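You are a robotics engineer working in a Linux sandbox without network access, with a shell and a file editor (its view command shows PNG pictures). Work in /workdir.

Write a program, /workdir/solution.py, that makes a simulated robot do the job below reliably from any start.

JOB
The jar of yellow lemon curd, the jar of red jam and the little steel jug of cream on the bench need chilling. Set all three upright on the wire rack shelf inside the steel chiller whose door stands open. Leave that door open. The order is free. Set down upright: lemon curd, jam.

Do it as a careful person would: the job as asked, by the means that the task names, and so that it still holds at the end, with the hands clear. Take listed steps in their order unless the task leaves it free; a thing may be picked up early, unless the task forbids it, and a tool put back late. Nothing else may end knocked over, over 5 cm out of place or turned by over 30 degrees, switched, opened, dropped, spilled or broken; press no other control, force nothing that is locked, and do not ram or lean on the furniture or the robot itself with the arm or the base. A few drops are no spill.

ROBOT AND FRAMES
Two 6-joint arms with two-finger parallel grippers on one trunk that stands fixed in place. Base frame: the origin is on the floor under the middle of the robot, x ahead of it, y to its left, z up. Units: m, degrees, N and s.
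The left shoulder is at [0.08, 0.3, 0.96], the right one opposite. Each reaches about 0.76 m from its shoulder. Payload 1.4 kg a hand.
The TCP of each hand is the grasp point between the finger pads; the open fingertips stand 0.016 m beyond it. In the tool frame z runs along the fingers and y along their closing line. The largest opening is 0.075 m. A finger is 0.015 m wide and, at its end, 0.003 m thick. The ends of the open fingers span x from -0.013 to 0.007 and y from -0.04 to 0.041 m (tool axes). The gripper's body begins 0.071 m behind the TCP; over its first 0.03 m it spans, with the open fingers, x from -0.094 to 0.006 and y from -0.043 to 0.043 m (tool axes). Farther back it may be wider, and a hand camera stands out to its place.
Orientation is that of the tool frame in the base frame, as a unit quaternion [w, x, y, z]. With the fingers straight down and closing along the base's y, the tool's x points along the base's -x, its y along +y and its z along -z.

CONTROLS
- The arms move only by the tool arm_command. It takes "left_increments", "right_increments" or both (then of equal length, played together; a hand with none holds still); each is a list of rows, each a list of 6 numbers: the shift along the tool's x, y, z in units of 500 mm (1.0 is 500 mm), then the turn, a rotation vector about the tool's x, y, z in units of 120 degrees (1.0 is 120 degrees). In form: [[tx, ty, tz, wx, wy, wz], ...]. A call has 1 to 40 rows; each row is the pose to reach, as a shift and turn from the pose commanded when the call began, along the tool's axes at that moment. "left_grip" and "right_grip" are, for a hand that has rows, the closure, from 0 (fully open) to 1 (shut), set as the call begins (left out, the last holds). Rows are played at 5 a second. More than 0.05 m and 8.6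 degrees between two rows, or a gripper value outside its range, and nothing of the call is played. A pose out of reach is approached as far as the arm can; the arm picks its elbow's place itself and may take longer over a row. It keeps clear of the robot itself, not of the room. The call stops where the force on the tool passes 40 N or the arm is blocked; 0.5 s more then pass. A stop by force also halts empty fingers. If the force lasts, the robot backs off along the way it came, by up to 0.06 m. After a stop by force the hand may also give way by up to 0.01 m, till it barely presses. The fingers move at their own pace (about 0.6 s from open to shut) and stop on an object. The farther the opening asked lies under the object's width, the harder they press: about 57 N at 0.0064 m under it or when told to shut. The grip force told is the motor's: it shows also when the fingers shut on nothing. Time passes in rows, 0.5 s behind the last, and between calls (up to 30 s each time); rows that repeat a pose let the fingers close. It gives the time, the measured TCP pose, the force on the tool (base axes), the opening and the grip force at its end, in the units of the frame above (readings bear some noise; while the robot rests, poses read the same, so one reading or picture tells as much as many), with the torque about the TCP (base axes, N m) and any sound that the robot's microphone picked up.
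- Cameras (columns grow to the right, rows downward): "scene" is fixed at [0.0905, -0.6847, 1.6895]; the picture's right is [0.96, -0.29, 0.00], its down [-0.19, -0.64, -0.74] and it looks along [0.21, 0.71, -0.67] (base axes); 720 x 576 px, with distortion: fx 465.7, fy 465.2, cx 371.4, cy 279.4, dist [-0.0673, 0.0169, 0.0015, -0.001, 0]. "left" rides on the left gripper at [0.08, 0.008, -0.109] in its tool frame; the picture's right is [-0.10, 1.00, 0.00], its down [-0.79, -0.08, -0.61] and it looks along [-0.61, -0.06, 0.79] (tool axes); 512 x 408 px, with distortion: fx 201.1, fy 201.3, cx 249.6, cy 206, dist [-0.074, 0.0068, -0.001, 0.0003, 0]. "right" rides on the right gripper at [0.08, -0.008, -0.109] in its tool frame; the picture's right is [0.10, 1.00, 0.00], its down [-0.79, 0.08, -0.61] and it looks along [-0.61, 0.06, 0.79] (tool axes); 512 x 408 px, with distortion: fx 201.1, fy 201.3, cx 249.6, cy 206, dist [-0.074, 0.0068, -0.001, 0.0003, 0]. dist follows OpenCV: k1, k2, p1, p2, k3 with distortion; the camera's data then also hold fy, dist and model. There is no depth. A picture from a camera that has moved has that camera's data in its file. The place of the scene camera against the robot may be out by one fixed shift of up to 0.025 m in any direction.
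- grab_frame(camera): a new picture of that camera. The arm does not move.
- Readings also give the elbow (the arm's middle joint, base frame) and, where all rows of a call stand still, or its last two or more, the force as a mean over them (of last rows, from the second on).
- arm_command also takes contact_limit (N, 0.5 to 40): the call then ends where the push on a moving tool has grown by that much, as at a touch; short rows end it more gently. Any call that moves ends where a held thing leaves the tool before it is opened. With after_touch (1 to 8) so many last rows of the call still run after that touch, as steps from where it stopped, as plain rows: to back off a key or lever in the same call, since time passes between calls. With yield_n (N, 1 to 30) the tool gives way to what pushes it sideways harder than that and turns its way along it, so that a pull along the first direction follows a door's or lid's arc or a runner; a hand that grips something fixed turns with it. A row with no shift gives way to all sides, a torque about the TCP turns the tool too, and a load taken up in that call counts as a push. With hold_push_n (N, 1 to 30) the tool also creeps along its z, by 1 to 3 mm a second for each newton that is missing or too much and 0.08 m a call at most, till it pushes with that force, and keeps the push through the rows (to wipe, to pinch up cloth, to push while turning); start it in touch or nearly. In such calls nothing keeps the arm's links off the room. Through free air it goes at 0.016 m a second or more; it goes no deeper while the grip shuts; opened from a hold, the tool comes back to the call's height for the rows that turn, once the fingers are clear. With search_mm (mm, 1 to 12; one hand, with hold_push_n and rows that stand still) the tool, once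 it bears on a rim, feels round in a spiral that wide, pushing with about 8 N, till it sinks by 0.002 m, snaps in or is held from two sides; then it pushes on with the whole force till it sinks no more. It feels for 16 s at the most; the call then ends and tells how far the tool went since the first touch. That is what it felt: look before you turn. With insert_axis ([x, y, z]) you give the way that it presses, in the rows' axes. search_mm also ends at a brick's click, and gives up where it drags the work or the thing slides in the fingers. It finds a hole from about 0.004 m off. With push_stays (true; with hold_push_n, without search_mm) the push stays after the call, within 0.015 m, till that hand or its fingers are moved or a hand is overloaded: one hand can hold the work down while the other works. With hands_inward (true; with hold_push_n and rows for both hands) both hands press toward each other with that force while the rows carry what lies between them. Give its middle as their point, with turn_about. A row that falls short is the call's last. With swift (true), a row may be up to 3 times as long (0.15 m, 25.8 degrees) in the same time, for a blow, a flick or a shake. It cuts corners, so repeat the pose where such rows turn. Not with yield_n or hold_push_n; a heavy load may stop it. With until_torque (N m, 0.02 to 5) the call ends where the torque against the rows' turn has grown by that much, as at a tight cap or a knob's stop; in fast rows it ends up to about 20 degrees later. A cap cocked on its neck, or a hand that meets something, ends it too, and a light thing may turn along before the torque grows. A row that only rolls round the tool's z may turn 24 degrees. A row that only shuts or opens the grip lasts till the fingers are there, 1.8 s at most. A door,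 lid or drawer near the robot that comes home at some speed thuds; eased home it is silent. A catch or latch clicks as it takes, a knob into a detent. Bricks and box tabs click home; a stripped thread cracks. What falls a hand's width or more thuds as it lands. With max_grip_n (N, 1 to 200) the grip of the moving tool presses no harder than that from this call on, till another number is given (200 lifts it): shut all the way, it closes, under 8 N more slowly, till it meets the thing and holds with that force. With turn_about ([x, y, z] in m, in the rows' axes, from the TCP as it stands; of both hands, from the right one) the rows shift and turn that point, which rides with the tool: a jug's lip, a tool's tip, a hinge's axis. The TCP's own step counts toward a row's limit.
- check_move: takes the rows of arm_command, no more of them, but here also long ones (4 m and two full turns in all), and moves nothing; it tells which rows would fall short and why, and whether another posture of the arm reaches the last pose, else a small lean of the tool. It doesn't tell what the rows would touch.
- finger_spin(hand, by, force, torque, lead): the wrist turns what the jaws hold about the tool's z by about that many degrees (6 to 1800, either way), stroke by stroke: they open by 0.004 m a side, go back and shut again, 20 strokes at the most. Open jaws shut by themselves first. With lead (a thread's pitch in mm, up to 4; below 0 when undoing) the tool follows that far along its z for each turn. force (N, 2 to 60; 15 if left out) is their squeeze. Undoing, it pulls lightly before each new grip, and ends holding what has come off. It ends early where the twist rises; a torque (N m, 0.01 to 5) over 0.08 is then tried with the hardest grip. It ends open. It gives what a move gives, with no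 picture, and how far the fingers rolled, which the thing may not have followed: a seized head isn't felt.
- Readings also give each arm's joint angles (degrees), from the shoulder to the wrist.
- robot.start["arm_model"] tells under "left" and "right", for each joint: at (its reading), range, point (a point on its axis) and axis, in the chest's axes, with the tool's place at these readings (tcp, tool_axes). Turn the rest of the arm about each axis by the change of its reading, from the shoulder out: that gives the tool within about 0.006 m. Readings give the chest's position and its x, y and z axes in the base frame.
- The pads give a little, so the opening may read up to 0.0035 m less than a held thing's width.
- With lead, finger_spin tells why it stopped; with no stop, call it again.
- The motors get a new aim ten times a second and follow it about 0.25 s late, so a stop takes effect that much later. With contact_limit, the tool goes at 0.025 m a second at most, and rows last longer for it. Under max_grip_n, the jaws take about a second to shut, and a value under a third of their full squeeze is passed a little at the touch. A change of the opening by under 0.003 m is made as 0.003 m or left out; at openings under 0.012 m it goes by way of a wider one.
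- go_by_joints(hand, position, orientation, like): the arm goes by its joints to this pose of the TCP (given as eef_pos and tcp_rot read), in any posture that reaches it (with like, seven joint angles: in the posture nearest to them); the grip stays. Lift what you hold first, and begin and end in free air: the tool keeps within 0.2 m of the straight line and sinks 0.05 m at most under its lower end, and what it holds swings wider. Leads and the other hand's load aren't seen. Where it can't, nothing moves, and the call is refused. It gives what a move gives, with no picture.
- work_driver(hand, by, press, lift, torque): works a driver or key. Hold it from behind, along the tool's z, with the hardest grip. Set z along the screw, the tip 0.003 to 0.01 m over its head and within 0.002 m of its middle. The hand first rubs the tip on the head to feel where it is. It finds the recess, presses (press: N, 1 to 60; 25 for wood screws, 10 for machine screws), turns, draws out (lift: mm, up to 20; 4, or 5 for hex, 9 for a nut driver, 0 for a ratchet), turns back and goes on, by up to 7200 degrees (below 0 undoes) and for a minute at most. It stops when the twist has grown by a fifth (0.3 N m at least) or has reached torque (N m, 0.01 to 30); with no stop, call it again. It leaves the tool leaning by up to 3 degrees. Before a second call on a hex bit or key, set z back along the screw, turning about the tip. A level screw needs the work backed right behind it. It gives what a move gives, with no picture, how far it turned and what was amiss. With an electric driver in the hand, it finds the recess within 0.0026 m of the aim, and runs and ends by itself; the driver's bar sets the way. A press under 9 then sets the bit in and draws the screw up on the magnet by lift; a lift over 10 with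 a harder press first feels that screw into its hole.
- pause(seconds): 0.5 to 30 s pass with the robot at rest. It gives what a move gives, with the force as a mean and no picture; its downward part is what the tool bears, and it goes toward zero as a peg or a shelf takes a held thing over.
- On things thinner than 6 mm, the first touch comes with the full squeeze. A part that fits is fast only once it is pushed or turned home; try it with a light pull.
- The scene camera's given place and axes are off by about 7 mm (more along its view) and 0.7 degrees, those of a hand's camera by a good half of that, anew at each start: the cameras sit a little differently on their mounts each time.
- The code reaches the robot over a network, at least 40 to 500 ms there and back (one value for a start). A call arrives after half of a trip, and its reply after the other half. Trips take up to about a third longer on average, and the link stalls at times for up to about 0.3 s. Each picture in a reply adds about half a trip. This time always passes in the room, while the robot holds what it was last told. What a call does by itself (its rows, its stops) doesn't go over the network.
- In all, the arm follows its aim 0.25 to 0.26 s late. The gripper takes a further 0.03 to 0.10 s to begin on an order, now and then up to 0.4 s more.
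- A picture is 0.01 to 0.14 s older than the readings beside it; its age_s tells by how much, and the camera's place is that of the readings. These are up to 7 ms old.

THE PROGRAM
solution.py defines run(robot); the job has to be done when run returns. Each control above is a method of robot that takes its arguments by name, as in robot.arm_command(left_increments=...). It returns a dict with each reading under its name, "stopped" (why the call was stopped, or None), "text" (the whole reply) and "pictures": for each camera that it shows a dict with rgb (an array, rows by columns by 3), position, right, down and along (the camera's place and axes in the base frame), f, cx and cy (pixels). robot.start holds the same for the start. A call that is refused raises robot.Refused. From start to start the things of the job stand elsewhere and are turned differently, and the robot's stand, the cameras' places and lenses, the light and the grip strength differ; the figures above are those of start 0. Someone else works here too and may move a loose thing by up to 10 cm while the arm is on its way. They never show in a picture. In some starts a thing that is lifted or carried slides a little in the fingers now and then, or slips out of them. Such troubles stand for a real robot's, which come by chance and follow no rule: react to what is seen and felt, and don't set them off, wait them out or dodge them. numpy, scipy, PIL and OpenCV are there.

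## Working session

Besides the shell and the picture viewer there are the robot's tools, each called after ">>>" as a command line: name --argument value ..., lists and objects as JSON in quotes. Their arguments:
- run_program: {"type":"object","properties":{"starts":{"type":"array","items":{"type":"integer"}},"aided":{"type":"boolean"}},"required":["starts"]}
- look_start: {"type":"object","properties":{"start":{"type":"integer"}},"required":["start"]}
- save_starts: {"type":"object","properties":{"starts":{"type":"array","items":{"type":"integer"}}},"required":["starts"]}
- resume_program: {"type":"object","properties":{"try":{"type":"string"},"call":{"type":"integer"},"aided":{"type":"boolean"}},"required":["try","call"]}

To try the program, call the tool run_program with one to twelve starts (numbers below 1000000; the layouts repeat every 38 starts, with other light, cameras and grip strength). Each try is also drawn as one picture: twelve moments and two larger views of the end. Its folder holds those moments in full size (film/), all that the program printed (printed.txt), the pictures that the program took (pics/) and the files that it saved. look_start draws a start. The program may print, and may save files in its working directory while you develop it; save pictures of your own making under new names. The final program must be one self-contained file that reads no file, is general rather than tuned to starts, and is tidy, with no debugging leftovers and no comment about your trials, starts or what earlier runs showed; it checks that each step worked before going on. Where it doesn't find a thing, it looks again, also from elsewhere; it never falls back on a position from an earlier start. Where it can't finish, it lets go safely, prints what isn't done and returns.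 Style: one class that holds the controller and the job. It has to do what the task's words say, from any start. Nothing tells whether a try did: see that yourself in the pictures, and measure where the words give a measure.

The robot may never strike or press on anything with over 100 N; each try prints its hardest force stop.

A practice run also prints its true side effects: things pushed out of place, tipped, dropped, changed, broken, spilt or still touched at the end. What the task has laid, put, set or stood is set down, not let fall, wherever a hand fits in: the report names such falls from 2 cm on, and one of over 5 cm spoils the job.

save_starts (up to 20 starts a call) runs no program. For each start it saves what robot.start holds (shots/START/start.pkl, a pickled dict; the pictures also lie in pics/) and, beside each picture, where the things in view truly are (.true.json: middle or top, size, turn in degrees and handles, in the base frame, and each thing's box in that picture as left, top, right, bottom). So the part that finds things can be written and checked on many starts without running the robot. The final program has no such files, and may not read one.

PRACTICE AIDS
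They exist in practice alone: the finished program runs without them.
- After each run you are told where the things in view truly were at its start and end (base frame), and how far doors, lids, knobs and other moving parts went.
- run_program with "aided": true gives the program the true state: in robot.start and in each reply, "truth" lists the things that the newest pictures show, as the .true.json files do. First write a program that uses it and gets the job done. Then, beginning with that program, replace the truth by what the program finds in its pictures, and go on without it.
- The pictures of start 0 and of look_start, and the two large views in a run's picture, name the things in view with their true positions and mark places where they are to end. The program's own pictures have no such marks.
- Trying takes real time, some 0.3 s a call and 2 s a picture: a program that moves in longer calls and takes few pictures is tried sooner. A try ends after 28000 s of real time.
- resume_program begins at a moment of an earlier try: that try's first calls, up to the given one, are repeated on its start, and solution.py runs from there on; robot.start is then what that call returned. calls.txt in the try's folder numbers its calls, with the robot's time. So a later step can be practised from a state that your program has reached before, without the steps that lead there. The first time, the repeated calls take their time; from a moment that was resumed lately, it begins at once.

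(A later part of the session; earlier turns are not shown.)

```bash
cd /workdir && ls && wc -l src/*.py dev/*.py && cat src/a_geometry.py
```

```text
ba.pkl
ba.py
ba2.pkl
ba2.py
build.py
core.py
crop.py
detect.py
dev
fitroom.py
hv.py
kin.py
lib.py
m2.py
m3.py
m4.py
m5.py
motion.py
ov.py
pics
runs
sheet.py
shots
solution.py
src
start0
t1.py
t2.py
t3.py
tab.py
vision.py
  179 src/a_geometry.py
  190 src/b_vision.py
   72 src/c_things.py
  366 src/d_job.py
    6 dev/calls.py
  101 dev/exp1_tail.py
   16 dev/exp2.py
   70 dev/exp_base.py
   27 dev/planall.py
   13 dev/rebuild.py
   14 dev/run_truth.py
    6 dev/showlog.py
   53 dev/tail.py
   12 dev/tail_truth.py
 1125 total
"""Sets the lemon curd, the jam and the jug of cream upright on the rack of the open chiller.

Places are kept in the room frame: its origin lies on the floor under the middle of the
chiller's front, x runs into the chiller, y to the left and z up. A pose of a hand is
[x, y, z, heading, pitch, roll]; with all angles zero the fingers point level along x.
"""
from itertools import permutations
from types import SimpleNamespace

import cv2
import numpy as np
from scipy.ndimage import map_coordinates, maximum_filter1d
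from scipy.spatial.transform import Rotation

UP = np.array([0.0, 0.0, 1.0])
RISE = np.array([0.0, 0.0, 1.0, 0.0, 0.0, 0.0])

# The robot.
SIDE = {"left": 1, "right": -1}
LEVEL_TOOL = np.array([[0.0, 0, 1], [0, 1, 0], [-1, 0, 0]])
JOINT_LOW = np.array([-145.0, -88, 14, -88, -88, -118])
JOINT_HIGH = np.array([145.0, 118, 175, 88, 88, 118])
UPPER_ARM, FOREARM = 0.264, 0.2522
FULL_OPENING = 0.075
PLATE = np.array([[[-0.12, -0.43, 0.0], [0.14, 0.43, 0.9]]])
MAST = np.array([[-0.055, 0.0, 0.035, 1.7]])
SHOULDERS = np.array([[0.06, 0.3, 0.06, 1.0], [0.06, -0.3, 0.06, 1.0]])

# The furniture, as boxes from corner to corner.
BENCH, BENCH_EDGE, RACK, CEILING = 0.90, -0.13, 1.06, 1.29
FURNITURE = np.array([
    [[-0.133, -2.0, 0.0], [0.6, 0.31, BENCH]],  # bench top
    [[-0.165, -2.0, 0.0], [0.6, 0.31, 0.83]],  # cupboards with their handles
    [[0.0, -0.251, BENCH], [0.44, -0.22, 1.40]],  # chiller: sides, roof, floor, rack, switch, door
    [[0.0, 0.22, BENCH], [0.44, 0.251, 1.40]],
    [[0.0, -0.25, CEILING], [0.44, 0.25, 1.40]],
    [[0.0, -0.25, BENCH], [0.44, 0.25, 0.95]],
    [[0.012, -0.22, 1.052], [0.44, 0.22, RACK]],
    [[-0.02, -0.19, 1.32], [0.0, -0.15, 1.37]],
    [[-0.533, 0.214, 0.92], [-0.033, 0.31, CEILING]],
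    [[-2.0, 0.30, 0.0], [0.6, 0.6, 2.0]],  # wall
    [[0.008, -0.84, BENCH], [0.5, -0.331, 1.40]],  # dough prover and its handle
    [[-0.045, -0.81, 1.03], [0.01, -0.75, 1.28]],
])
SLOTS = [np.array([0.072, y, RACK]) for y in (0.125, 0.0, -0.125)]

# The things. A jar is wider than the fingers open, so it is held by its lid. Only a nearly
# level hand fits into the chiller: "pitch" is the hand's pitch there, "pitches" those that
# may be used on the bench. "walls" and "rims" give the outline that a camera sees.
JAR = SimpleNamespace(
    radius=0.038, height=0.115, grip_height=0.107, grip_short=0.0, grip_width=0.063,
    pitch=2, pitches=(2, 6, 20, 45, 75),
    walls=[(0.0325, 0.101, 0.0325, 0.114, 5), (0.0378, 0.01, 0.0378, 0.076, 6)],
    rims=[(0.0325, 0.115, True, 14), (0.0325, 0.099, False, 14), (0.036, 0.001, False, 6)])
JUG = SimpleNamespace(
    radius=0.027, height=0.06, grip_height=0.038, grip_short=0.005, grip_width=0.048,
    pitch=14, pitches=(11, 17, 28, 35, 45, 60, 85),
    walls=[(0.0265, 0.004, 0.0229, 0.058, 10)],
    rims=[(0.0225, 0.06, True, 12), (0.0265, 0.0, False, 14)])
HANDLE = np.array([(0.027, 0.052), (0.039, 0.0515), (0.0435, 0.043), (0.042, 0.027), (0.036, 0.02), (0.029, 0.0178)])
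SHAPES = {"lemon curd": JAR, "jam": JAR, "jug": JUG}
HEADINGS = np.arange(-90.0, 91.0, 6.0)


def turn(axes, degrees):
    return Rotation.from_euler(axes, degrees, degrees=True).as_matrix()


def tool_axes(poses):
    return turn("ZXY", poses[..., [3, 5, 4]]) @ LEVEL_TOOL


def make_poses(places, heading, pitch):
    """Poses without roll; the arguments are broadcast against each other."""
    return np.stack(np.broadcast_arrays(*np.moveaxis(places, -1, 0), heading, pitch, 0.0), -1)


def backed_off(poses, distance):
    """The poses from which the fingers slide straight onto a thing, or off it."""
    heading, slope = np.radians(poses[..., 3]), np.radians(np.clip(1.3 * (poses[..., 4] - 20), 0, 90))
    way = np.stack([np.cos(slope) * np.cos(heading), np.cos(slope) * np.sin(heading), -np.sin(slope)], -1)
    return poses - distance * np.concatenate([way, 0 * way], -1)


def grip_poses(shape, feet, heading, pitch):
    """The poses in which a hand holds a thing that stands at these feet."""
    return backed_off(make_poses(feet + shape.grip_height * UP, heading, pitch), shape.grip_short)


def foot_under(shape, pose):
    return backed_off(pose, -shape.grip_short)[:3] - shape.grip_height * UP


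def path_length(steps):
    return np.maximum(np.linalg.norm(steps[..., :3], axis=-1), np.linalg.norm(steps[..., 3:], axis=-1) / 200)


def subdivide(nodes, step):
    """Poses at most a step apart along the nodes, without the first."""
    return np.concatenate([np.linspace(a, b, int(path_length(b - a) / step) + 2)[1:] for a, b in zip(nodes, nodes[1:])])


def hand_balls(hand, opening):
    """Balls [x, y, z, radius] in the tool frame that cover the camera on its stalk, and the gripper."""
    side, half = 0.008 * SIDE[hand], opening / 2
    camera = [(x, side, -0.12, 0.01) for x in (0.015, 0.04, 0.062)] + [(0.089, side, -0.121, 0.02)]
    gripper = [(-0.0435, 0, z, 0.032) for z in (-0.105, -0.14, -0.175)]
    gripper += [(x, y, -0.079, 0.014) for x in (-0.008, -0.044, -0.08) for y in (-0.029, 0, 0.029)]
    for sign in (-1, 1):
        gripper += [(-0.002, sign * (half - 0.002), 0.01, 0.006), (-0.004, sign * (half - 0.001), -0.006, 0.008),
                    (-0.008, sign * (half + 0.003), -0.028, 0.012), (-0.034, sign * (half + 0.005), -0.036, 0.011)]
        gripper += [(x, sign * (half + 0.012), -0.057, 0.014) for x in (-0.008, -0.032, -0.056, -0.08)]
    return np.array(camera + gripper)


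def load_balls(shape):
    """Balls that cover a held thing, about the point where it is held."""
    ring = [(np.cos(angle), np.sin(angle)) for angle in np.arange(8) * np.pi / 4]
    balls = [(0.025 * x, 0.025 * y, 0.015, 0.015) for x, y in ring] + [(0, 0, shape.height - 0.03, 0.04)]
    return np.array(balls) - [0, 0, shape.grip_height, 0]


def arm_posture(hand, position, axes):
    """For tool poses in the base frame: how far the arm is from its limits, and balls that cover it."""
    fingers = axes[:, :, 2]
    wrist = position - 0.1666 * fingers - 0.0435 * axes[:, :, 0]
    foot = np.array([0.06, 0.3 * SIDE[hand], 0.96])
    swing = np.arctan2(wrist[:, 1] - foot[1], wrist[:, 0] - foot[0])
    out = np.stack([np.cos(swing), np.sin(swing), 0 * swing], 1)

    def along(angle):
        return np.sin(angle)[:, None] * out + np.cos(angle)[:, None] * UP

    slope = np.arctan2((fingers * out).sum(1), fingers[:, 2]) % (2 * np.pi)
    wag = np.arcsin(np.clip((fingers * np.cross(UP, out)).sum(1), -1, 1))
    wag_axis = along(slope + np.pi / 2)
    roll = np.arctan2((np.cross(wag_axis, axes[:, :, 0]) * fingers).sum(1), (wag_axis * axes[:, :, 0]).sum(1))
    shoulder, bend = foot + 0.02 * out, wrist - 0.0739 * along(slope)
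    reach, rise = ((bend - shoulder) * out).sum(1), bend[:, 2] - shoulder[:, 2]
    span = np.hypot(reach, rise)
    fold = np.arccos(np.clip((span ** 2 - UPPER_ARM ** 2 - FOREARM ** 2) / (2 * UPPER_ARM * FOREARM), -1, 1))
    lift = np.arctan2(reach, rise) - np.arctan2(FOREARM * np.sin(fold), UPPER_ARM + FOREARM * np.cos(fold))
    fold = fold + np.radians(13.76)
    joints = np.degrees(np.stack([swing, lift, fold, slope - lift - fold, wag, roll], 1))
    slack = 0.003 * np.minimum(joints - JOINT_LOW, JOINT_HIGH - joints).min(1)
    slack = np.minimum(slack, 1.5 * (UPPER_ARM + FOREARM - span))
    elbow = shoulder + UPPER_ARM * along(lift)
    knuckle = bend - 0.245 * along(lift + fold)
    centres = [shoulder + t * (elbow - shoulder) for t in (0.3, 0.55, 0.8, 1)]
    centres += [knuckle + t * (bend - knuckle) for t in (0, 0.25, 0.5, 0.75, 1)]
    centres += [wrist - 0.05 * wag_axis, wrist - 0.072 * wag_axis, (wrist + bend) / 2 - 0.04 * wag_axis]
    radii = np.array([0.042, 0.042, 0.047, 0.06, 0.06, 0.042, 0.042, 0.044, 0.046, 0.034, 0.034, 0.03])
    return slack, np.stack(centres, 1), radii


def box_distance(points, boxes):
    """Distance to the nearest box, negative inside it."""
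    nearest = np.full(points.shape[:-1], np.inf, np.float32)
    x, y, z = np.moveaxis(points, -1, 0).astype(np.float32)
    for low, high in np.asarray(boxes, np.float32):
        gaps = np.array([np.maximum(a - along, along - b) for along, a, b in zip((x, y, z), low, high)])
        nearest = np.minimum(nearest, np.sqrt((np.maximum(gaps, 0) ** 2).sum(0)) + np.minimum(gaps.max(0), 0))
    return nearest


def post_distance(points, posts):
    """Distance to the nearest upright cylinder [x, y, radius, top], negative inside it."""
    nearest = np.full(points.shape[:-1], np.inf)
    for x, y, radius, top in posts:
        beside, above = np.hypot(points[..., 0] - x, points[..., 1] - y) - radius, points[..., 2] - top
        outside = np.hypot(np.maximum(beside, 0), np.maximum(above, 0))
        nearest = np.minimum(nearest, outside + np.minimum(np.maximum(beside, above), 0))
    return nearest


def handle_risk(angle):
    """How much a handle at this angle from the hand's heading is in the way of the fingers."""
    angle = np.abs((angle + 180) % 360 - 180)
    return np.minimum((angle / 72) ** 6, ((180 - angle) / 52) ** 6)
```

```bash
cd /workdir && cat src/d_job.py
```

```text
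class ChillerJob:
    """The controller of both arms, and the job."""

    def __init__(self, robot):
        self.robot, self.state = robot, robot.start
        self.rng = np.random.default_rng(0)
        self.axes, self.origin = np.eye(3), np.zeros(3)
        self.aim = {hand: self.reading(hand) for hand in SIDE}
        self.bias = {hand: (np.zeros(3), np.eye(3)) for hand in SIDE}
        self.things = [SimpleNamespace(name=name, shape=shape, foot=None, handle=0.0, done=False, tries=0)
                       for name, shape in SHAPES.items()]
        self.mount, self.rest, self.scene, self.held = {}, {}, None, None
        self.clear_to = None

    # Where the hands are.

    def reading(self, hand):
        """The tool's place and axes in the base frame, as the motors tell them."""
        axes = Rotation.from_quat(np.roll(self.state[hand + "_tcp_rot"], -1)).as_matrix()
        return np.array(self.state[hand + "_eef_pos"]), axes

    def tool(self, hand):
        """The tool's place and axes in the room, put right by what its camera last saw."""
        (position, axes), (shift, twist) = self.reading(hand), self.bias[hand]
        return (position - self.origin) @ self.axes + shift, self.axes.T @ axes @ twist

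    def pose(self, hand):
        position, axes = self.tool(hand)
        return np.r_[position, Rotation.from_matrix(axes @ LEVEL_TOOL.T).as_euler("ZXY", degrees=True)[[0, 2, 1]]]

    def as_read(self, hand, poses):
        """What the readings are when the tool truly has these poses."""
        shift, twist = self.bias[hand]
        return (poses[..., :3] - shift) @ self.axes.T + self.origin, self.axes @ tool_axes(poses) @ twist.T

    def opening(self, hand):
        return self.state[hand + "_gripper_width"]

    # Room to move.

    def body(self, hand, poses, load=None):
        """The arm's slack to its limits, and balls in the room that cover arm, hand and load."""
        slack, centres, radii = arm_posture(hand, *self.as_read(hand, poses))
        balls = hand_balls(hand, load.shape.grip_width if load else FULL_OPENING)
        parts = [(centres - self.origin) @ self.axes + self.bias[hand][0],
                 poses[:, None, :3] + balls[:, :3] @ tool_axes(poses).transpose(0, 2, 1)]
        radii = np.r_[radii, balls[:, 3]]
        if load:
            balls = load_balls(load.shape)
            parts.append(poses[:, None, :3] + balls[:, :3])
            radii = np.r_[radii, balls[:, 3]]
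        return slack, np.concatenate(parts, 1), radii

    def obstacles(self, without=None):
        """Boxes and posts to keep off. The bench counts as laden wherever it isn't known to be clear."""
        if self.clear_to is None:
            laden = [[[BENCH_EDGE, -2.0, BENCH], [0.0, 0.2, 1.02]]]
        else:
            laden = [[[BENCH_EDGE, -2.0, BENCH], [0.0, self.clear_to, 0.937]],
                     [[BENCH_EDGE, -2.0, BENCH], [0.1, self.clear_to - 0.25, 1.04]]]
        posts = [(*thing.foot[:2], 0.042, thing.foot[2] + thing.shape.height)
                 for thing in self.things if thing.foot is not None and thing is not without]
        return np.concatenate([FURNITURE, laden]), posts

    def gaps(self, hand, poses, obstacles, load=None):
        """For each pose, the room left to the joints, the arm, the camera, the gripper and the load."""
        slack, centres, radii = self.body(hand, poses.reshape(-1, 6), load)
        in_base = centres @ self.axes.T + self.origin
        gap = np.minimum(box_distance(centres, obstacles[0]), post_distance(centres, obstacles[1]))
        gap = np.minimum(gap, post_distance(in_base, MAST))
        gap[:, 3:] = np.minimum(gap[:, 3:], box_distance(in_base[:, 3:], PLATE))
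        gap[:, 8:] = np.minimum(gap[:, 8:], post_distance(in_base[:, 8:], SHOULDERS))
        other = "left" if hand == "right" else "right"
        _, theirs, sizes = self.body(other, self.pose(other)[None])
        for centre, size in zip(theirs[0, ::3], sizes[::3]):
            gap[:, ::2] = np.minimum(gap[:, ::2], np.linalg.norm(centres[:, ::2] - centre, axis=-1) - size - 0.03)
        parts = np.minimum.reduceat(gap - radii, [0, 12, 16, 44] if load else [0, 12, 16], axis=1)
        return np.c_[slack, parts].reshape(*poses.shape[:-1], -1)

    def lane_risk(self, hand, poses, obstacles, lane):
        """A cost for each pose that grows steeply as its lane of (back, up) steps runs out of room."""
        steps = np.stack([backed_off(poses, back) + up * RISE for back, up in lane])
        return (np.maximum(1 - self.gaps(hand, steps, obstacles).min(0) / 0.035, 0) ** 4).sum(-1)

    def route(self, hand, goal, margin=0.045):
        """Poses that lead to the goal with the most room; a load is kept upright on the way."""
        start, obstacles = self.pose(hand), self.obstacles(self.held)
        freedom = np.array([1, 1, 1, 300, 0 if self.held else 300, 0])

        def judge(vias, count):
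            ends = [np.broadcast_to(end, (len(vias), 1, 6)) for end in (start, goal)]
            nodes = np.concatenate([ends[0], vias, ends[1]], 1)
            share = ((np.arange(count) + 0.5) / count)[:, None]
            poses = nodes[:, :-1, None] * (1 - share) + nodes[:, 1:, None] * share
            gaps = self.gaps(hand, poses, obstacles, self.held)
            short = (np.maximum(1 - gaps / margin, 0) ** 2).sum(-1)
            cost = (path_length(np.diff(nodes, axis=1)) * (1 + 30 * short.mean(-1))).sum(1) + short.max((1, 2))
            return cost, gaps.min((1, 2, 3))

        least = min(0.008, self.gaps(hand, np.array([start, goal]), obstacles, self.held).min() - 0.004)
        for reach in (0.1, 0.15, 0.2, 0.25):
            best = np.linspace(start, goal, 4)[1:3]
            if judge(best[None], 14)[1][0] < margin:
                for spread in reach * np.array([1, 1, 0.7, 0.7, 0.4, 0.3, 0.2, 0.1]):
                    vias = best + spread * freedom * self.rng.normal(size=(50, 2, 6)) * self.rng.random((50, 2, 1))
                    vias[0] = best
                    best = vias[np.argmin(judge(vias, 8)[0])]
            if judge(best[None], 25)[1][0] > least:
                return [*best, goal]
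        raise RuntimeError(f"there is no free way for the {hand} arm")

    # Moving.

    def lead(self, hand):
        """How far the command lies ahead of the reading, in the tool's axes: the soft joints sag and stick."""
        (position, axes), (aim, aim_axes) = self.reading(hand), self.aim[hand]
        return (aim - position) @ axes, axes.T @ aim_axes

    def send(self, hand, poses, lead, again=True):
        """Plays one call through these poses, commanding each with the given lead."""
        positions, axes = self.as_read(hand, poses)
        positions, axes = positions + axes @ lead[0], axes @ lead[1]
        aim, aim_axes = self.aim[hand]
        turns = Rotation.from_matrix(aim_axes.T @ axes).as_rotvec(degrees=True)
        nodes = np.r_[np.zeros((1, 6)), np.c_[(positions - aim) @ aim_axes, turns]]
        rows = (subdivide(nodes, 0.035) / ([0.5] * 3 + [120] * 3)).tolist()
        self.state = self.robot.arm_command(**{hand + "_increments": rows + rows[-1:]})
        self.aim[hand] = self.reading(hand) if self.state["stopped"] else (positions[-1], axes[-1])
        if self.held and abs(self.opening(hand) - self.held.shape.grip_width) > 0.012:
            raise RuntimeError(f"the {self.held.name} slipped out of the fingers")
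        if self.state["stopped"] and again and "blocked" in self.state["stopped"]:
            self.send(hand, poses[-1:], lead, again=False)
        elif self.state["stopped"]:
            raise RuntimeError(f"the {hand} arm was stopped: {self.state['stopped']}")

    def follow(self, hand, nodes, step=0.025, rows=5):
        """Goes through the nodes, and after every few rows takes out the error that the readings show."""
        last = self.pose(hand)
        path = subdivide([last, *nodes], step)
        for part in np.array_split(path, -(-len(path) // rows)):
            fading = np.linspace(1, 0, len(part) + 1)[1:, None]
            self.send(hand, part + (self.pose(hand) - last) * fading, self.lead(hand))
            last = part[-1]

    def settle(self, hand, goal, tolerance=0.003, tries=6):
        """Corrects until the tool is at the goal; along the fingers' closing line it is twice as strict."""
        for _ in range(tries):
            error = self.pose(hand) - goal
            sideways = error[:3] @ tool_axes(goal)[:, 1]
            if max(np.abs(error[:3]).max(), 2 * abs(sideways), np.abs(error[3:]).max() / 400) < tolerance:
                return
            self.follow(hand, [goal], 0.01)

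    def creep(self, hand, goal):
        self.follow(hand, [goal], 0.006, 3)
        self.settle(hand, goal)

    def travel(self, hand, goal):
        self.follow(hand, self.route(hand, goal), 0.015 if self.held else 0.025, 4)
        self.settle(hand, goal, 0.008)

    def step_clear(self, hand):
        """Moves the hand a little back from the bench or up, whichever leaves it the most room."""
        steps = np.array([(-back, 0, up, 0, 0, 0) for back in (0, 0.03, 0.06, 0.09) for up in (0, 0.03, 0.06)])
        poses = self.pose(hand) + np.linspace(0.2, 1, 5)[:, None, None] * steps
        room = np.minimum(self.gaps(hand, poses, self.obstacles(self.held), self.held), 0.03).sum(-1).mean(0)
        self.follow(hand, [poses[-1, np.argmax(room - 0.02 * path_length(steps))]], 0.015)

    def grip(self, hand, closure):
        self.state = self.robot.arm_command(**{hand + "_increments": [[0.0] * 6] * 4, hand + "_grip": closure})
        if self.state["stopped"]:
            self.aim[hand] = self.reading(hand)

    # Looking.

    def calibrate(self, hand):
        """Finds from the open fingers in the picture where the camera truly sits on the hand."""
        picture = self.robot.start["pictures"][hand]
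        (position, axes), (tcp, tool) = camera_pose(picture), self.reading(hand)
        view = make_view(picture, (position - tcp) @ tool, tool.T @ axes)
        change, match, _ = register(view, np.zeros(3), np.full(6, 0.003), self.rng, FINGER_EDGES)
        self.mount[hand] = view.position + change[:3] * (match > 0.2), view.axes

    def picture(self, camera):
        return self.robot.grab_frame(camera=camera)["pictures"][camera]

    def look(self, hand, spread=(0.005, 0.02)):
        """A view of the hand's camera, fitted to the furniture; the fit also corrects the hand's pose."""
        tcp, axes = self.tool(hand)
        view = make_view(self.picture(hand), tcp + axes @ self.mount[hand][0], axes @ self.mount[hand][1])
        mask_own_hand(view, tcp, axes, self.opening(hand))
        change, match, count = register(view, tcp, np.repeat(spread, 3), self.rng)
        view.fitted = match > 0.3 and count > 80
        if view.fitted:
            shift, twist = self.bias[hand]
            self.bias[hand] = shift + change[:3], twist @ Rotation.from_rotvec(change[3:] @ axes).as_matrix()
            view = moved(view, change, tcp)
        return add_features(view)

    def look_from_above(self):
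        view = make_view(self.picture("scene"), self.scene.position, self.scene.axes)
        view.fitted = True
        return add_features(view)

    def find_room(self):
        found = find_chiller(self.robot.start["pictures"]["scene"], self.rng)
        if found is None:
            raise RuntimeError("the chiller is not in sight")
        self.axes, self.origin, self.scene = found

    def choose_rest(self, hand):
        """A pose near the shoulder, with room all round, from which the camera overlooks the bench."""
        shoulder = (np.array([0.06, 0.3 * SIDE[hand], 0.0]) - self.origin) @ self.axes
        facing = np.degrees(np.arctan2(-0.25 - shoulder[1], -0.05 - shoulder[0]))
        swing, reach, height = np.meshgrid(np.arange(-60, 61, 6.0), np.arange(0.18, 0.37, 0.03), [1.08, 1.11, 1.14, 1.17])
        way = np.radians(swing)
        places = np.stack([shoulder[0] + reach * np.cos(way), shoulder[1] + reach * np.sin(way), height], -1)
        heading = np.degrees(np.arctan2(-0.25 - places[..., 1], 0.25 - places[..., 0]))
        poses = make_poses(places, heading, 38.0)
        room = np.minimum(self.gaps(hand, poses, self.obstacles()).min(-1), 0.05)
        merit = room - 0.05 * reach - 0.05 * height - 2e-4 * np.abs(swing - 0.3 * facing)
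        return poses[np.unravel_index(np.argmax(merit), merit.shape)]

    # Planning.

    def bench_options(self, hand, thing, feet, pitches):
        """Grips on the thing, were it at these feet, by foot, heading and pitch, and their risks."""
        poses = grip_poses(thing.shape, feet[:, None, None], HEADINGS[:, None], np.array(pitches, float))
        lane = [(0.0, 0.0), (0.03, 0.0), (0.06, 0.0), (0.09, 0.015), (0.01, 0.03)]
        return poses, self.lane_risk(hand, poses, self.obstacles(thing), lane) + (HEADINGS[:, None] / 400) ** 2

    def best_grip(self, hand, thing, pitches):
        poses, risk = self.bench_options(hand, thing, thing.foot[None], pitches)
        if thing.shape is JUG:
            risk = risk + handle_risk(thing.handle - HEADINGS[:, None])
        best = np.unravel_index(np.argmin(risk), risk.shape)
        return risk[best], poses[best]

    def best_entry(self, hand, shape, slot):
        """The least risky pose for setting a thing in this slot, even with jars in the other two."""
        posts = [(*other[:2], 0.042, RACK + JAR.height) for other in SLOTS if other is not slot]
        poses = grip_poses(shape, slot, np.arange(-48.0, 49.0, 3.0), shape.pitch)
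        lane = [(0.0, 0.0), (0.03, 0.005), (0.07, 0.01), (0.11, 0.012), (0.15, 0.012)]
        risk = self.lane_risk(hand, poses, (FURNITURE, posts), lane) + (poses[:, 3] / 150) ** 2
        return risk.min(), poses[np.argmin(risk)]

    def best_relay(self, thing, entries):
        """A way to set the thing elsewhere on the bench, from where a hand can take it to its slot."""
        feet = np.array([(x, y, BENCH) for x in (-0.08, -0.06) for y in np.arange(0.08, self.clear_to + 0.05, -0.04)])
        feet = feet[post_distance(feet + 0.05 * UP, self.obstacles(thing)[1]) > 0.06]
        options = {hand: self.bench_options(hand, thing, feet, thing.shape.pitches) for hand in SIDE}
        onward = np.min([options[hand][1][:, :, :2].min(-1) + entries[hand][0] for hand in SIDE], 0)
        plans = []
        for hand, (poses, risks) in options.items():
            for index, pitch in enumerate(thing.shape.pitches):
                risk, grip = self.best_grip(hand, thing, [pitch])
                total = risk + risks[:, :, index, None] + onward[:, None, :] + ((HEADINGS[:, None] - grip[3]) / 500) ** 2
                if thing.shape is JUG:
                    total = total + handle_risk(thing.handle - grip[3] + HEADINGS[:, None] - HEADINGS)
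                foot, heading, _ = np.unravel_index(np.argmin(total), total.shape)
                plans.append(SimpleNamespace(risk=total.min() + 0.25, hand=hand, grip=grip, target=poses[foot, heading, index]))
        return min(plans, key=lambda plan: plan.risk)

    def plan(self, things):
        """Shares the free slots out among the things, and gives the move for the one that is easiest now."""
        taken = [thing.foot for thing in self.things if thing.done]
        slots = [slot for slot in SLOTS if all(np.linalg.norm(slot - foot) > 0.07 for foot in taken)]
        moves = {}
        for thing in things:
            grips = {hand: self.best_grip(hand, thing, thing.shape.pitches[:2]) for hand in SIDE}
            for index, slot in enumerate(slots):
                entries = {hand: self.best_entry(hand, thing.shape, slot) for hand in SIDE}
                hand = min(SIDE, key=lambda hand: grips[hand][0] + entries[hand][0])
                easiest = min(entry[0] for entry in entries.values())
                moves[thing.name, index] = SimpleNamespace(
                    thing=thing, risk=grips[hand][0] + entries[hand][0], hand=hand, grip=grips[hand][1],
                    target=entries[hand][1], entries=entries, easiest=easiest)
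        shares = [[moves[thing.name, index] for thing, index in zip(things, order)]
                  for order in permutations(range(len(slots)), len(things))]
        share = min(shares, key=lambda share: sum(min(move.risk, move.easiest + 0.4) + 0.05 * abs(move.target[1] - move.grip[1]) for move in share))
        move = min(share, key=lambda move: move.risk - move.easiest + 0.15 * (move.thing.shape is JUG) + move.thing.tries)
        if move.risk > move.easiest + 0.25:
            relay = self.best_relay(move.thing, move.entries)
            if relay.risk < move.risk:
                relay.thing, move = move.thing, relay
        return move

    # The job.

    def pick(self, hand, thing, grip):
        """Takes the thing and lifts it just clear. Gives False if it no longer stands where it did."""
        planned = thing.foot
        self.travel(hand, backed_off(grip, 0.09) + 0.015 * RISE)
        for distance in (0.06, 0.03):
            if not self.follow_thing(self.look(hand), thing) or np.linalg.norm(thing.foot - planned) > 0.02:
                self.creep(hand, backed_off(grip, 0.09) + 0.015 * RISE)
                return False
            grip = grip_poses(thing.shape, thing.foot, grip[3], grip[4])
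            self.creep(hand, backed_off(grip, distance))
        self.creep(hand, grip)
        self.free_lead = self.lead(hand)
        self.grip(hand, 1.0)
        if abs(self.opening(hand) - thing.shape.grip_width) > 0.006:
            raise RuntimeError(f"the fingers did not close properly on the {thing.name}")
        self.held = thing
        self.settle(hand, grip + 0.015 * RISE, 0.005, 10)
        self.creep(hand, grip + 0.03 * RISE + [-0.01, 0, 0, 0, 0, 0])
        return True

    def put(self, hand, thing, target):
        """Carries the held thing to the target, sets it down there and draws the hand back."""
        on_rack = target[2] > RACK
        if on_rack:
            front = backed_off(target, 0.135 / np.cos(np.radians(target[3]))) + 0.014 * RISE
        else:
            front = target + 0.035 * RISE
        self.travel(hand, front)
        self.look(hand)
        self.settle(hand, front)
        self.creep(hand, target + 0.008 * RISE)
        self.set_down(hand, target)
        thing.foot = foot_under(thing.shape, target)
        self.withdraw(hand, 0.14 if on_rack else 0.09)

    def set_down(self, hand, target):
        """Lowers the held thing, hands its weight over to what it stands on, and opens the fingers."""
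        below = target - 0.004 * RISE
        self.follow(hand, [below], 0.004)
        loaded, free = self.lead(hand), self.free_lead
        unbend = Rotation.from_matrix(loaded[1].T @ free[1]).as_rotvec()
        for share in (0.33, 0.67, 1.0):
            lead = loaded[0] + share * (free[0] - loaded[0]), loaded[1] @ Rotation.from_rotvec(share * unbend).as_matrix()
            self.send(hand, below[None], lead)
        self.held = None
        self.grip(hand, 0.0)

    def withdraw(self, hand, distance):
        pose = self.pose(hand) * [1, 1, 1, 1, 1, 0]
        self.follow(hand, [backed_off(pose, 0.045) + 0.003 * RISE], 0.005, 2)
        self.follow(hand, [backed_off(pose, distance) + 0.01 * RISE], 0.012, 3)

    def work(self):
        for hand in SIDE:
            self.calibrate(hand)
        self.find_room()
        for hand in SIDE:
            self.rest[hand] = self.choose_rest(hand)
            self.step_clear(hand)
            self.travel(hand, self.rest[hand])
        self.survey()
        busy = None
        for _ in range(8):
            things = [thing for thing in self.things if not thing.done]
            if not things:
                break
            move = self.plan(things)
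            if busy not in (None, move.hand):
                self.travel(busy, self.rest[busy])
            busy, thing = move.hand, move.thing
            if self.pick(move.hand, thing, move.grip):
                self.put(move.hand, thing, move.target)
                thing.handle += move.target[3] - move.grip[3]
                thing.done = self.follow_thing(self.look(move.hand), thing) and thing.foot[2] > RACK - 0.02
        self.travel(busy, self.rest[busy])
```

```bash
cd /workdir && cat src/b_vision.py src/c_things.py
```

```text
# Fitting a camera to the known edges of the furniture.

STEP, BRIGHT, DARK = 0, 1, 2
SOLIDS = np.array([
    [[0.002, -0.248, 0.922], [0.44, -0.222, 1.398]], [[0.002, 0.222, 0.922], [0.44, 0.248, 1.398]],
    [[0.002, -0.248, 1.292], [0.44, 0.248, 1.398]], [[0.002, -0.248, 0.922], [0.44, 0.248, 0.948]],
    [[0.012, -0.826, 0.922], [0.5, -0.337, 1.29]], [[0.033, -0.827, 0.922], [0.5, -0.333, 1.397]],
    [[-0.53, 0.217, 0.923], [-0.038, 0.244, 1.286]], [[-0.128, -2.0, 0.0], [0.6, 0.3, 0.897]]])
SWITCHES = {"green": np.array([-0.005, -0.17, 1.346]), "red": np.array([0.025, -0.75, 1.346])}


def line_points(start, end, count, kind=STEP):
    """Rows [point, direction, kind] along a straight edge."""
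    start, way = np.array(start, float), np.subtract(end, start)
    return [(*(start + (i + 0.5) / count * way), *(way / np.linalg.norm(way)), kind) for i in range(count)]


def furniture_edges():
    rows = []

    def line(start, end, weight, kind=STEP):
        count = max(2, round(np.linalg.norm(np.subtract(end, start)) * weight / 0.016))
        rows.extend(line_points(start, end, count, kind))

    fronts = [(0.0, -0.25, 0.25, 0.921, 1.40, 1), (0.0, -0.22, 0.22, 0.95, 1.291, 1),  # chiller and its opening
              (-0.002, -0.034, 0.034, 1.3325, 1.3575, 3), (0.028, -0.614, -0.546, 1.3325, 1.3575, 3),  # displays
              (0.03, -0.83, -0.33, 1.293, 1.40, 1),  # prover: panel, door and window
              (0.01, -0.828, -0.332, 0.922, 1.288, 1), (0.01, -0.78, -0.38, 0.96, 1.25, 1)]
    for x, right, left, low, high, weight in fronts:
        corners = [(x, right, low), (x, left, low), (x, left, high), (x, right, high)]
        for start, end in zip(corners, corners[1:] + corners[:1]):
            line(start, end, weight)
    for x, y in ((0.0, -0.25), (0.0, 0.25), (0.03, -0.33)):  # tops of the cabinets
        line((x, y, 1.40), (x + 0.44, y, 1.40), 0.5)
    for z in (0.922, 1.288):  # open door
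        line((-0.035, 0.212, z), (-0.533, 0.212, z), 0.3)
    line((BENCH_EDGE, 0.25, BENCH), (BENCH_EDGE, -1.0, BENCH), 0.7)
    line((0.014, -0.215, 1.0565), (0.014, 0.215, 1.0565), 1, BRIGHT)  # front wire of the rack
    for radius, count in ((0.0745, 24), (0.0495, 16), (0.0245, 8)):  # fan guard
        for angle in np.arange(count) * 2 * np.pi / count:
            cos, sin = np.cos(angle), np.sin(angle)
            rows.append((0.398, radius * cos, 1.18 + radius * sin, 0, -sin, cos, DARK))
    return np.array(rows)


def finger_edges():
    """Edges of the open fingers in the tool frame."""
    lines = [((0.006, 0.0396, 0.015), (0.006, 0.0439, -0.008), 8), ((0.006, 0.0445, -0.012), (0.006, 0.0569, -0.042), 10),
             ((-0.0128, 0.0375, 0.008), (-0.041, 0.0375, -0.035), 12)]
    return np.array([row for mirror in ([1, 1, 1], [1, -1, 1]) for start, end, count in lines
                     for row in line_points(np.multiply(start, mirror), np.multiply(end, mirror), count)])


EDGES, FINGER_EDGES = furniture_edges(), finger_edges()


def camera_pose(picture):
    left, _, right = np.linalg.svd(np.array([picture["right"], picture["down"], picture["along"]]).T)
    return np.array(picture["position"], float), left @ right


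def make_view(picture, position, axes):
    shade = np.log(cv2.GaussianBlur(picture["rgb"].astype(np.float32), (0, 0), 0.7) + 14)
    return SimpleNamespace(
        shade=shade, grey=shade.mean(2), free=np.ones(shade.shape[:2], np.uint8), position=position, axes=axes,
        focal=np.array([picture["f"], picture["fy"]]), centre=np.array([picture["cx"], picture["cy"]]),
        dist=np.array(picture["dist"], float))


def placed_at(view, position, axes):
    return SimpleNamespace(**{**vars(view), "position": position, "axes": axes})


def moved(view, change, pivot):
    """The view shifted by change[:3] and turned about the pivot by change[3:]."""
    spin = Rotation.from_rotvec(change[3:]).as_matrix()
    return placed_at(view, pivot + change[:3] + spin @ (view.position - pivot), spin @ view.axes)


def project(view, points):
    local = (points - view.position) @ view.axes
    depth = np.maximum(local[..., 2], 1e-3)
    x, y = local[..., 0] / depth, local[..., 1] / depth
    k1, k2, p1, p2, k3 = view.dist
    r2 = np.minimum(x * x + y * y, 5.0)
    gain = 1 + r2 * (k1 + r2 * (k2 + r2 * k3))
    bent = [x * gain + 2 * p1 * x * y + p2 * (r2 + 2 * x * x), y * gain + 2 * p2 * x * y + p1 * (r2 + 2 * y * y)]
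    return np.stack(bent, -1) * view.focal + view.centre


def ray(view, pixel):
    matrix = np.array([[view.focal[0], 0, view.centre[0]], [0, view.focal[1], view.centre[1]], [0, 0, 1]])
    flat = cv2.undistortPoints(np.reshape(pixel, (1, 1, 2)).astype(float), matrix, view.dist)
    return view.axes @ np.r_[flat.ravel(), 1]


def lookup(image, pixels, order=0):
    return map_coordinates(image, [pixels[..., 1], pixels[..., 0]], order=order)


def in_sight(view, points):
    """Which points lie in the picture, hidden neither by furniture nor by what is masked."""
    pixels = project(view, points)
    height, width = view.grey.shape
    seen = ((points - view.position) @ view.axes[:, 2] > 0.02) & (pixels.min(-1) > 3)
    seen &= (pixels[..., 0] < width - 4) & (pixels[..., 1] < height - 4) & (lookup(view.free, pixels) > 0)
    way = (view.position - points)[..., None, :] + 1e-9
    near, far = (SOLIDS[:, 0] - points[..., None, :]) / way, (SOLIDS[:, 1] - points[..., None, :]) / way
    enter, leave = np.minimum(near, far).max(-1), np.maximum(near, far).min(-1)
    return seen & ~((enter < leave) & (leave > 0) & (enter < 1)).any(-1)


def mask(view, corners, border=0):
    """Hides the hull of these points from all that reads the view."""
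    corners = corners[(corners - view.position) @ view.axes[:, 2] > 0.02]
    if len(corners) > 2:
        hull = cv2.convexHull(np.clip(project(view, corners), -3000, 3000).round().astype(np.int32))
        view.free = cv2.fillConvexPoly(view.free.copy(), hull, 0)
        if border:
            cv2.polylines(view.free, [hull], True, 0, 2 * border)


def mask_own_hand(view, tcp, axes, opening):
    half = opening / 2
    parts = [[(x, y, z) for x in (-0.094, 0.006) for y in (-0.045, 0.045) for z in (-0.063, -0.09)],
             [(x, y, z) for x in (-0.075, -0.012) for y in (-0.032, 0.032) for z in (-0.09, -0.15)]]
    for sign in (-1, 1):
        parts.append([(x, sign * y, z) for x in (-0.094, 0.006) for y in (half, half + 0.027) for z in (-0.046, -0.07)]
                     + [(x, sign * y, 0.016) for x in (-0.008, 0.006) for y in (half, half + 0.003)])
    for corners in parts:
        mask(view, tcp + np.array(corners) @ axes.T, 4)


def edge_profiles(view, edges, reach):
    """For each edge point: its pixel, its normal, and the picture's edges along that normal by half pixels."""
    pixels = project(view, edges[:, :3])
    tangent = project(view, edges[:, :3] + 1e-3 * edges[:, 3:6]) - pixels
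    tangent /= np.linalg.norm(tangent, axis=1, keepdims=True) + 1e-9
    normal = tangent[:, ::-1] * [-1, 1]
    spots = pixels[:, None] + np.arange(-reach - 3, reach + 3.1, 0.5)[:, None] * normal[:, None]
    spots = np.clip(spots, 3, np.array(view.grey.shape[::-1]) - 4)
    strip = np.mean([lookup(view.grey, spots + slide * tangent[:, None], 1) for slide in (-2.4, -0.8, 0.8, 2.4)], 0)
    middle, before, after = strip[:, 6:-6], strip[:, 1:-11], strip[:, 11:-1]
    kind = edges[:, 6:7]
    answer = np.select([kind == BRIGHT, kind == DARK],
                       [middle - np.maximum(before, after), np.minimum(before, after) - middle],
                       np.abs(strip[:, 8:-4] - strip[:, 4:-8]))
    answer = np.maximum(answer - 0.02, 0) * lookup(view.free, spots[:, 6:-6])
    return pixels, normal, (answer >= maximum_filter1d(answer, 5, axis=1)) * answer / (answer + 0.06)


def widen(peaks, sigma):
    reach = int(5 * sigma) + 1
    padded = np.pad(peaks, ((0, 0), (reach, reach)))
    wide = np.zeros_like(peaks)
    for shift in range(2 * reach + 1):
        weight = np.exp(-0.5 * ((shift - reach) * 0.5 / sigma) ** 2)
        np.maximum(wide, padded[:, shift:shift + peaks.shape[1]] * weight, out=wide)
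    return wide


def register(view, pivot, spread, rng, edges=None):
    """The change of the view that lays the edges best on the picture, how well they match, and their number.

    The spread tells how far the view may be off. Without edges, those of the furniture in sight are used.
    """
    change = np.zeros(6)
    for reach, blurs, scale in ((40, (6, 4, 3, 2, 1.5), 1.0), (14, (2, 1.5, 1.2), 0.25), (6, (1.0, 0.8, 0.8), 0.08)):
        now, coarse = moved(view, change, pivot), scale == 1
        seen = EDGES[in_sight(now, EDGES[:, :3])] if edges is None else edges
        if len(seen) < 30:
            return np.zeros(6), 0.0, 0
        pixels, normal, peaks = edge_profiles(now, seen, reach)
        nudged = [project(moved(view, change + 1e-4 * unit, pivot), seen[:, :3]) for unit in np.eye(6)]
        slope = ((np.array(nudged) - pixels) * normal).sum(-1) / 1e-4
        tries = rng.normal(size=(4000 if coarse else 1000, 6)) * spread * scale
        tries[0] = 0
        for blur in blurs:
            wide = widen(peaks, blur)
            wide -= wide.mean(1, keepdims=True) * coarse
            index = np.clip(np.rint(2 * (tries @ slope + reach)).astype(int), 0, wide.shape[1] - 1)
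            score = wide[np.arange(len(seen)), index].sum(1) - (((change + tries) / spread) ** 2).sum(1)
            best = tries[np.argsort(-score)[:40 if coarse else 10]]
            firmness = np.diag((0.4 * spread) ** -2) + slope @ slope.T / len(seen) / (0.35 * blur) ** 2
            scatter = rng.normal(size=(len(best) * 50, 6)) @ np.linalg.cholesky(np.linalg.inv(firmness)).T
            tries = np.concatenate([best, np.repeat(best, 50, 0) + scatter])
        change = change + best[0]
    return change, score.max() / len(seen), len(seen)


# Finding the chiller and the things.

BINS = 12


def ramp(value, low, high):
    return np.clip((value - low) / (high - low), 0, 1)


def add_features(view):
    """Adds to the view its edges by direction, sharp and widened, and its maps of colours."""
    y, x = np.mgrid[-5:6, -5:6]
    answers = []
    for angle in np.arange(BINS) * np.pi / BINS:
        along, across = x * np.cos(angle) + y * np.sin(angle), y * np.cos(angle) - x * np.sin(angle)
        kernel = across * np.exp(-0.5 * (across / 0.8) ** 2 - 0.5 * (along / 1.8) ** 2)
        slopes = cv2.filter2D(view.shade, -1, 2 * kernel / np.abs(kernel).sum())
        answers.append(np.sqrt((slopes ** 2).mean(2)))
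    answers = np.array(answers)
    answers = np.maximum(answers - 1.3 * np.roll(answers, BINS // 2, 0) - 0.012, 0)
    view.sharp = np.sqrt(answers / (answers + 0.25))
    wide = [cv2.GaussianBlur(cv2.dilate(layer, np.ones((3, 3))), (0, 0), 0.8) for layer in answers / (answers + 0.05)]
    view.wide = np.array([layer - cv2.blur(layer, (21, 21)) for layer in wide])
    red, green, blue = view.shade.transpose(2, 0, 1)
    ruddy, warm = red - green, green - blue
    ruddy, warm = ruddy - np.median(ruddy), warm - np.median(warm)
    view.gold = ramp(warm, 0.15, 0.4) * ramp(ruddy, 0.0, 0.08) * ramp(ruddy, 0.55, 0.4)
    view.red = ramp(ruddy, 0.25, 0.5) * ramp(warm, 0.3, 0.1)
    view.green = ramp(ruddy, -0.25, -0.5)
    view.yellow = ramp(warm, 0.3, 0.6) * ramp(ruddy, 0.2, 0.1)
    return view


def edge_answer(view, layers, points, tangents, order=0):
    """How strongly the picture shows edges of these directions at these points."""
    pixels = project(view, points)
    heading = project(view, points + 1e-3 * tangents) - pixels
    bins = np.rint(np.arctan2(heading[..., 1], heading[..., 0]) / np.pi * BINS) % BINS
    return map_coordinates(layers, [bins, pixels[..., 1], pixels[..., 0]], order=order) * lookup(view.free, pixels)


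def find_chiller(picture, rng):
    """The axes and origin of the room in the base frame and the picture's view in the room, or None."""
    position, axes = camera_pose(picture)
    view = add_features(make_view(picture, position, axes))
    edges = EDGES[EDGES[:, 6] == STEP]
    guesses = []
    for colour, switch in SWITCHES.items():
        _, _, stats, centres = cv2.connectedComponentsWithStats((getattr(view, colour) > 0.9).astype(np.uint8))
        for area, pixel in zip(stats[1:, 4], centres[1:]):
            way = ray(view, pixel)
            for drop in np.arange(-0.03, 0.031, 0.01):
                distance = (switch[2] + drop - position[2]) / way[2]
                if not (distance > 0.1 and 1e-4 < area * (distance / view.focal[0]) ** 2 < 1.2e-3):
                    continue
                for spin in turn("z", np.arange(-90, 90, 2.0)[:, None]):
                    guess = placed_at(view, switch - spin @ (distance * way), spin @ axes)
                    if guess.position[0] < -0.02:
                        guesses.append((edge_answer(guess, view.wide, edges[:, :3], edges[:, 3:6]).sum(), guess))
    fits = []
    for _, guess in sorted(guesses, key=lambda pair: -pair[0])[:4]:
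        change, match, count = register(guess, SWITCHES["green"], np.array([0.015] * 3 + [0.012, 0.012, 0.025]), rng)
        if match > 0.25:
            fits.append((match * count, moved(guess, change, SWITCHES["green"])))
    if not fits:
        return None
    view = max(fits, key=lambda pair: pair[0])[1]
    spin = axes @ view.axes.T
    room = turn("z", np.degrees(np.arctan2(spin[1, 0] - spin[0, 1], spin[0, 0] + spin[1, 1])))
    return room, (position - room @ view.position) * [1, 1, 0], view
```

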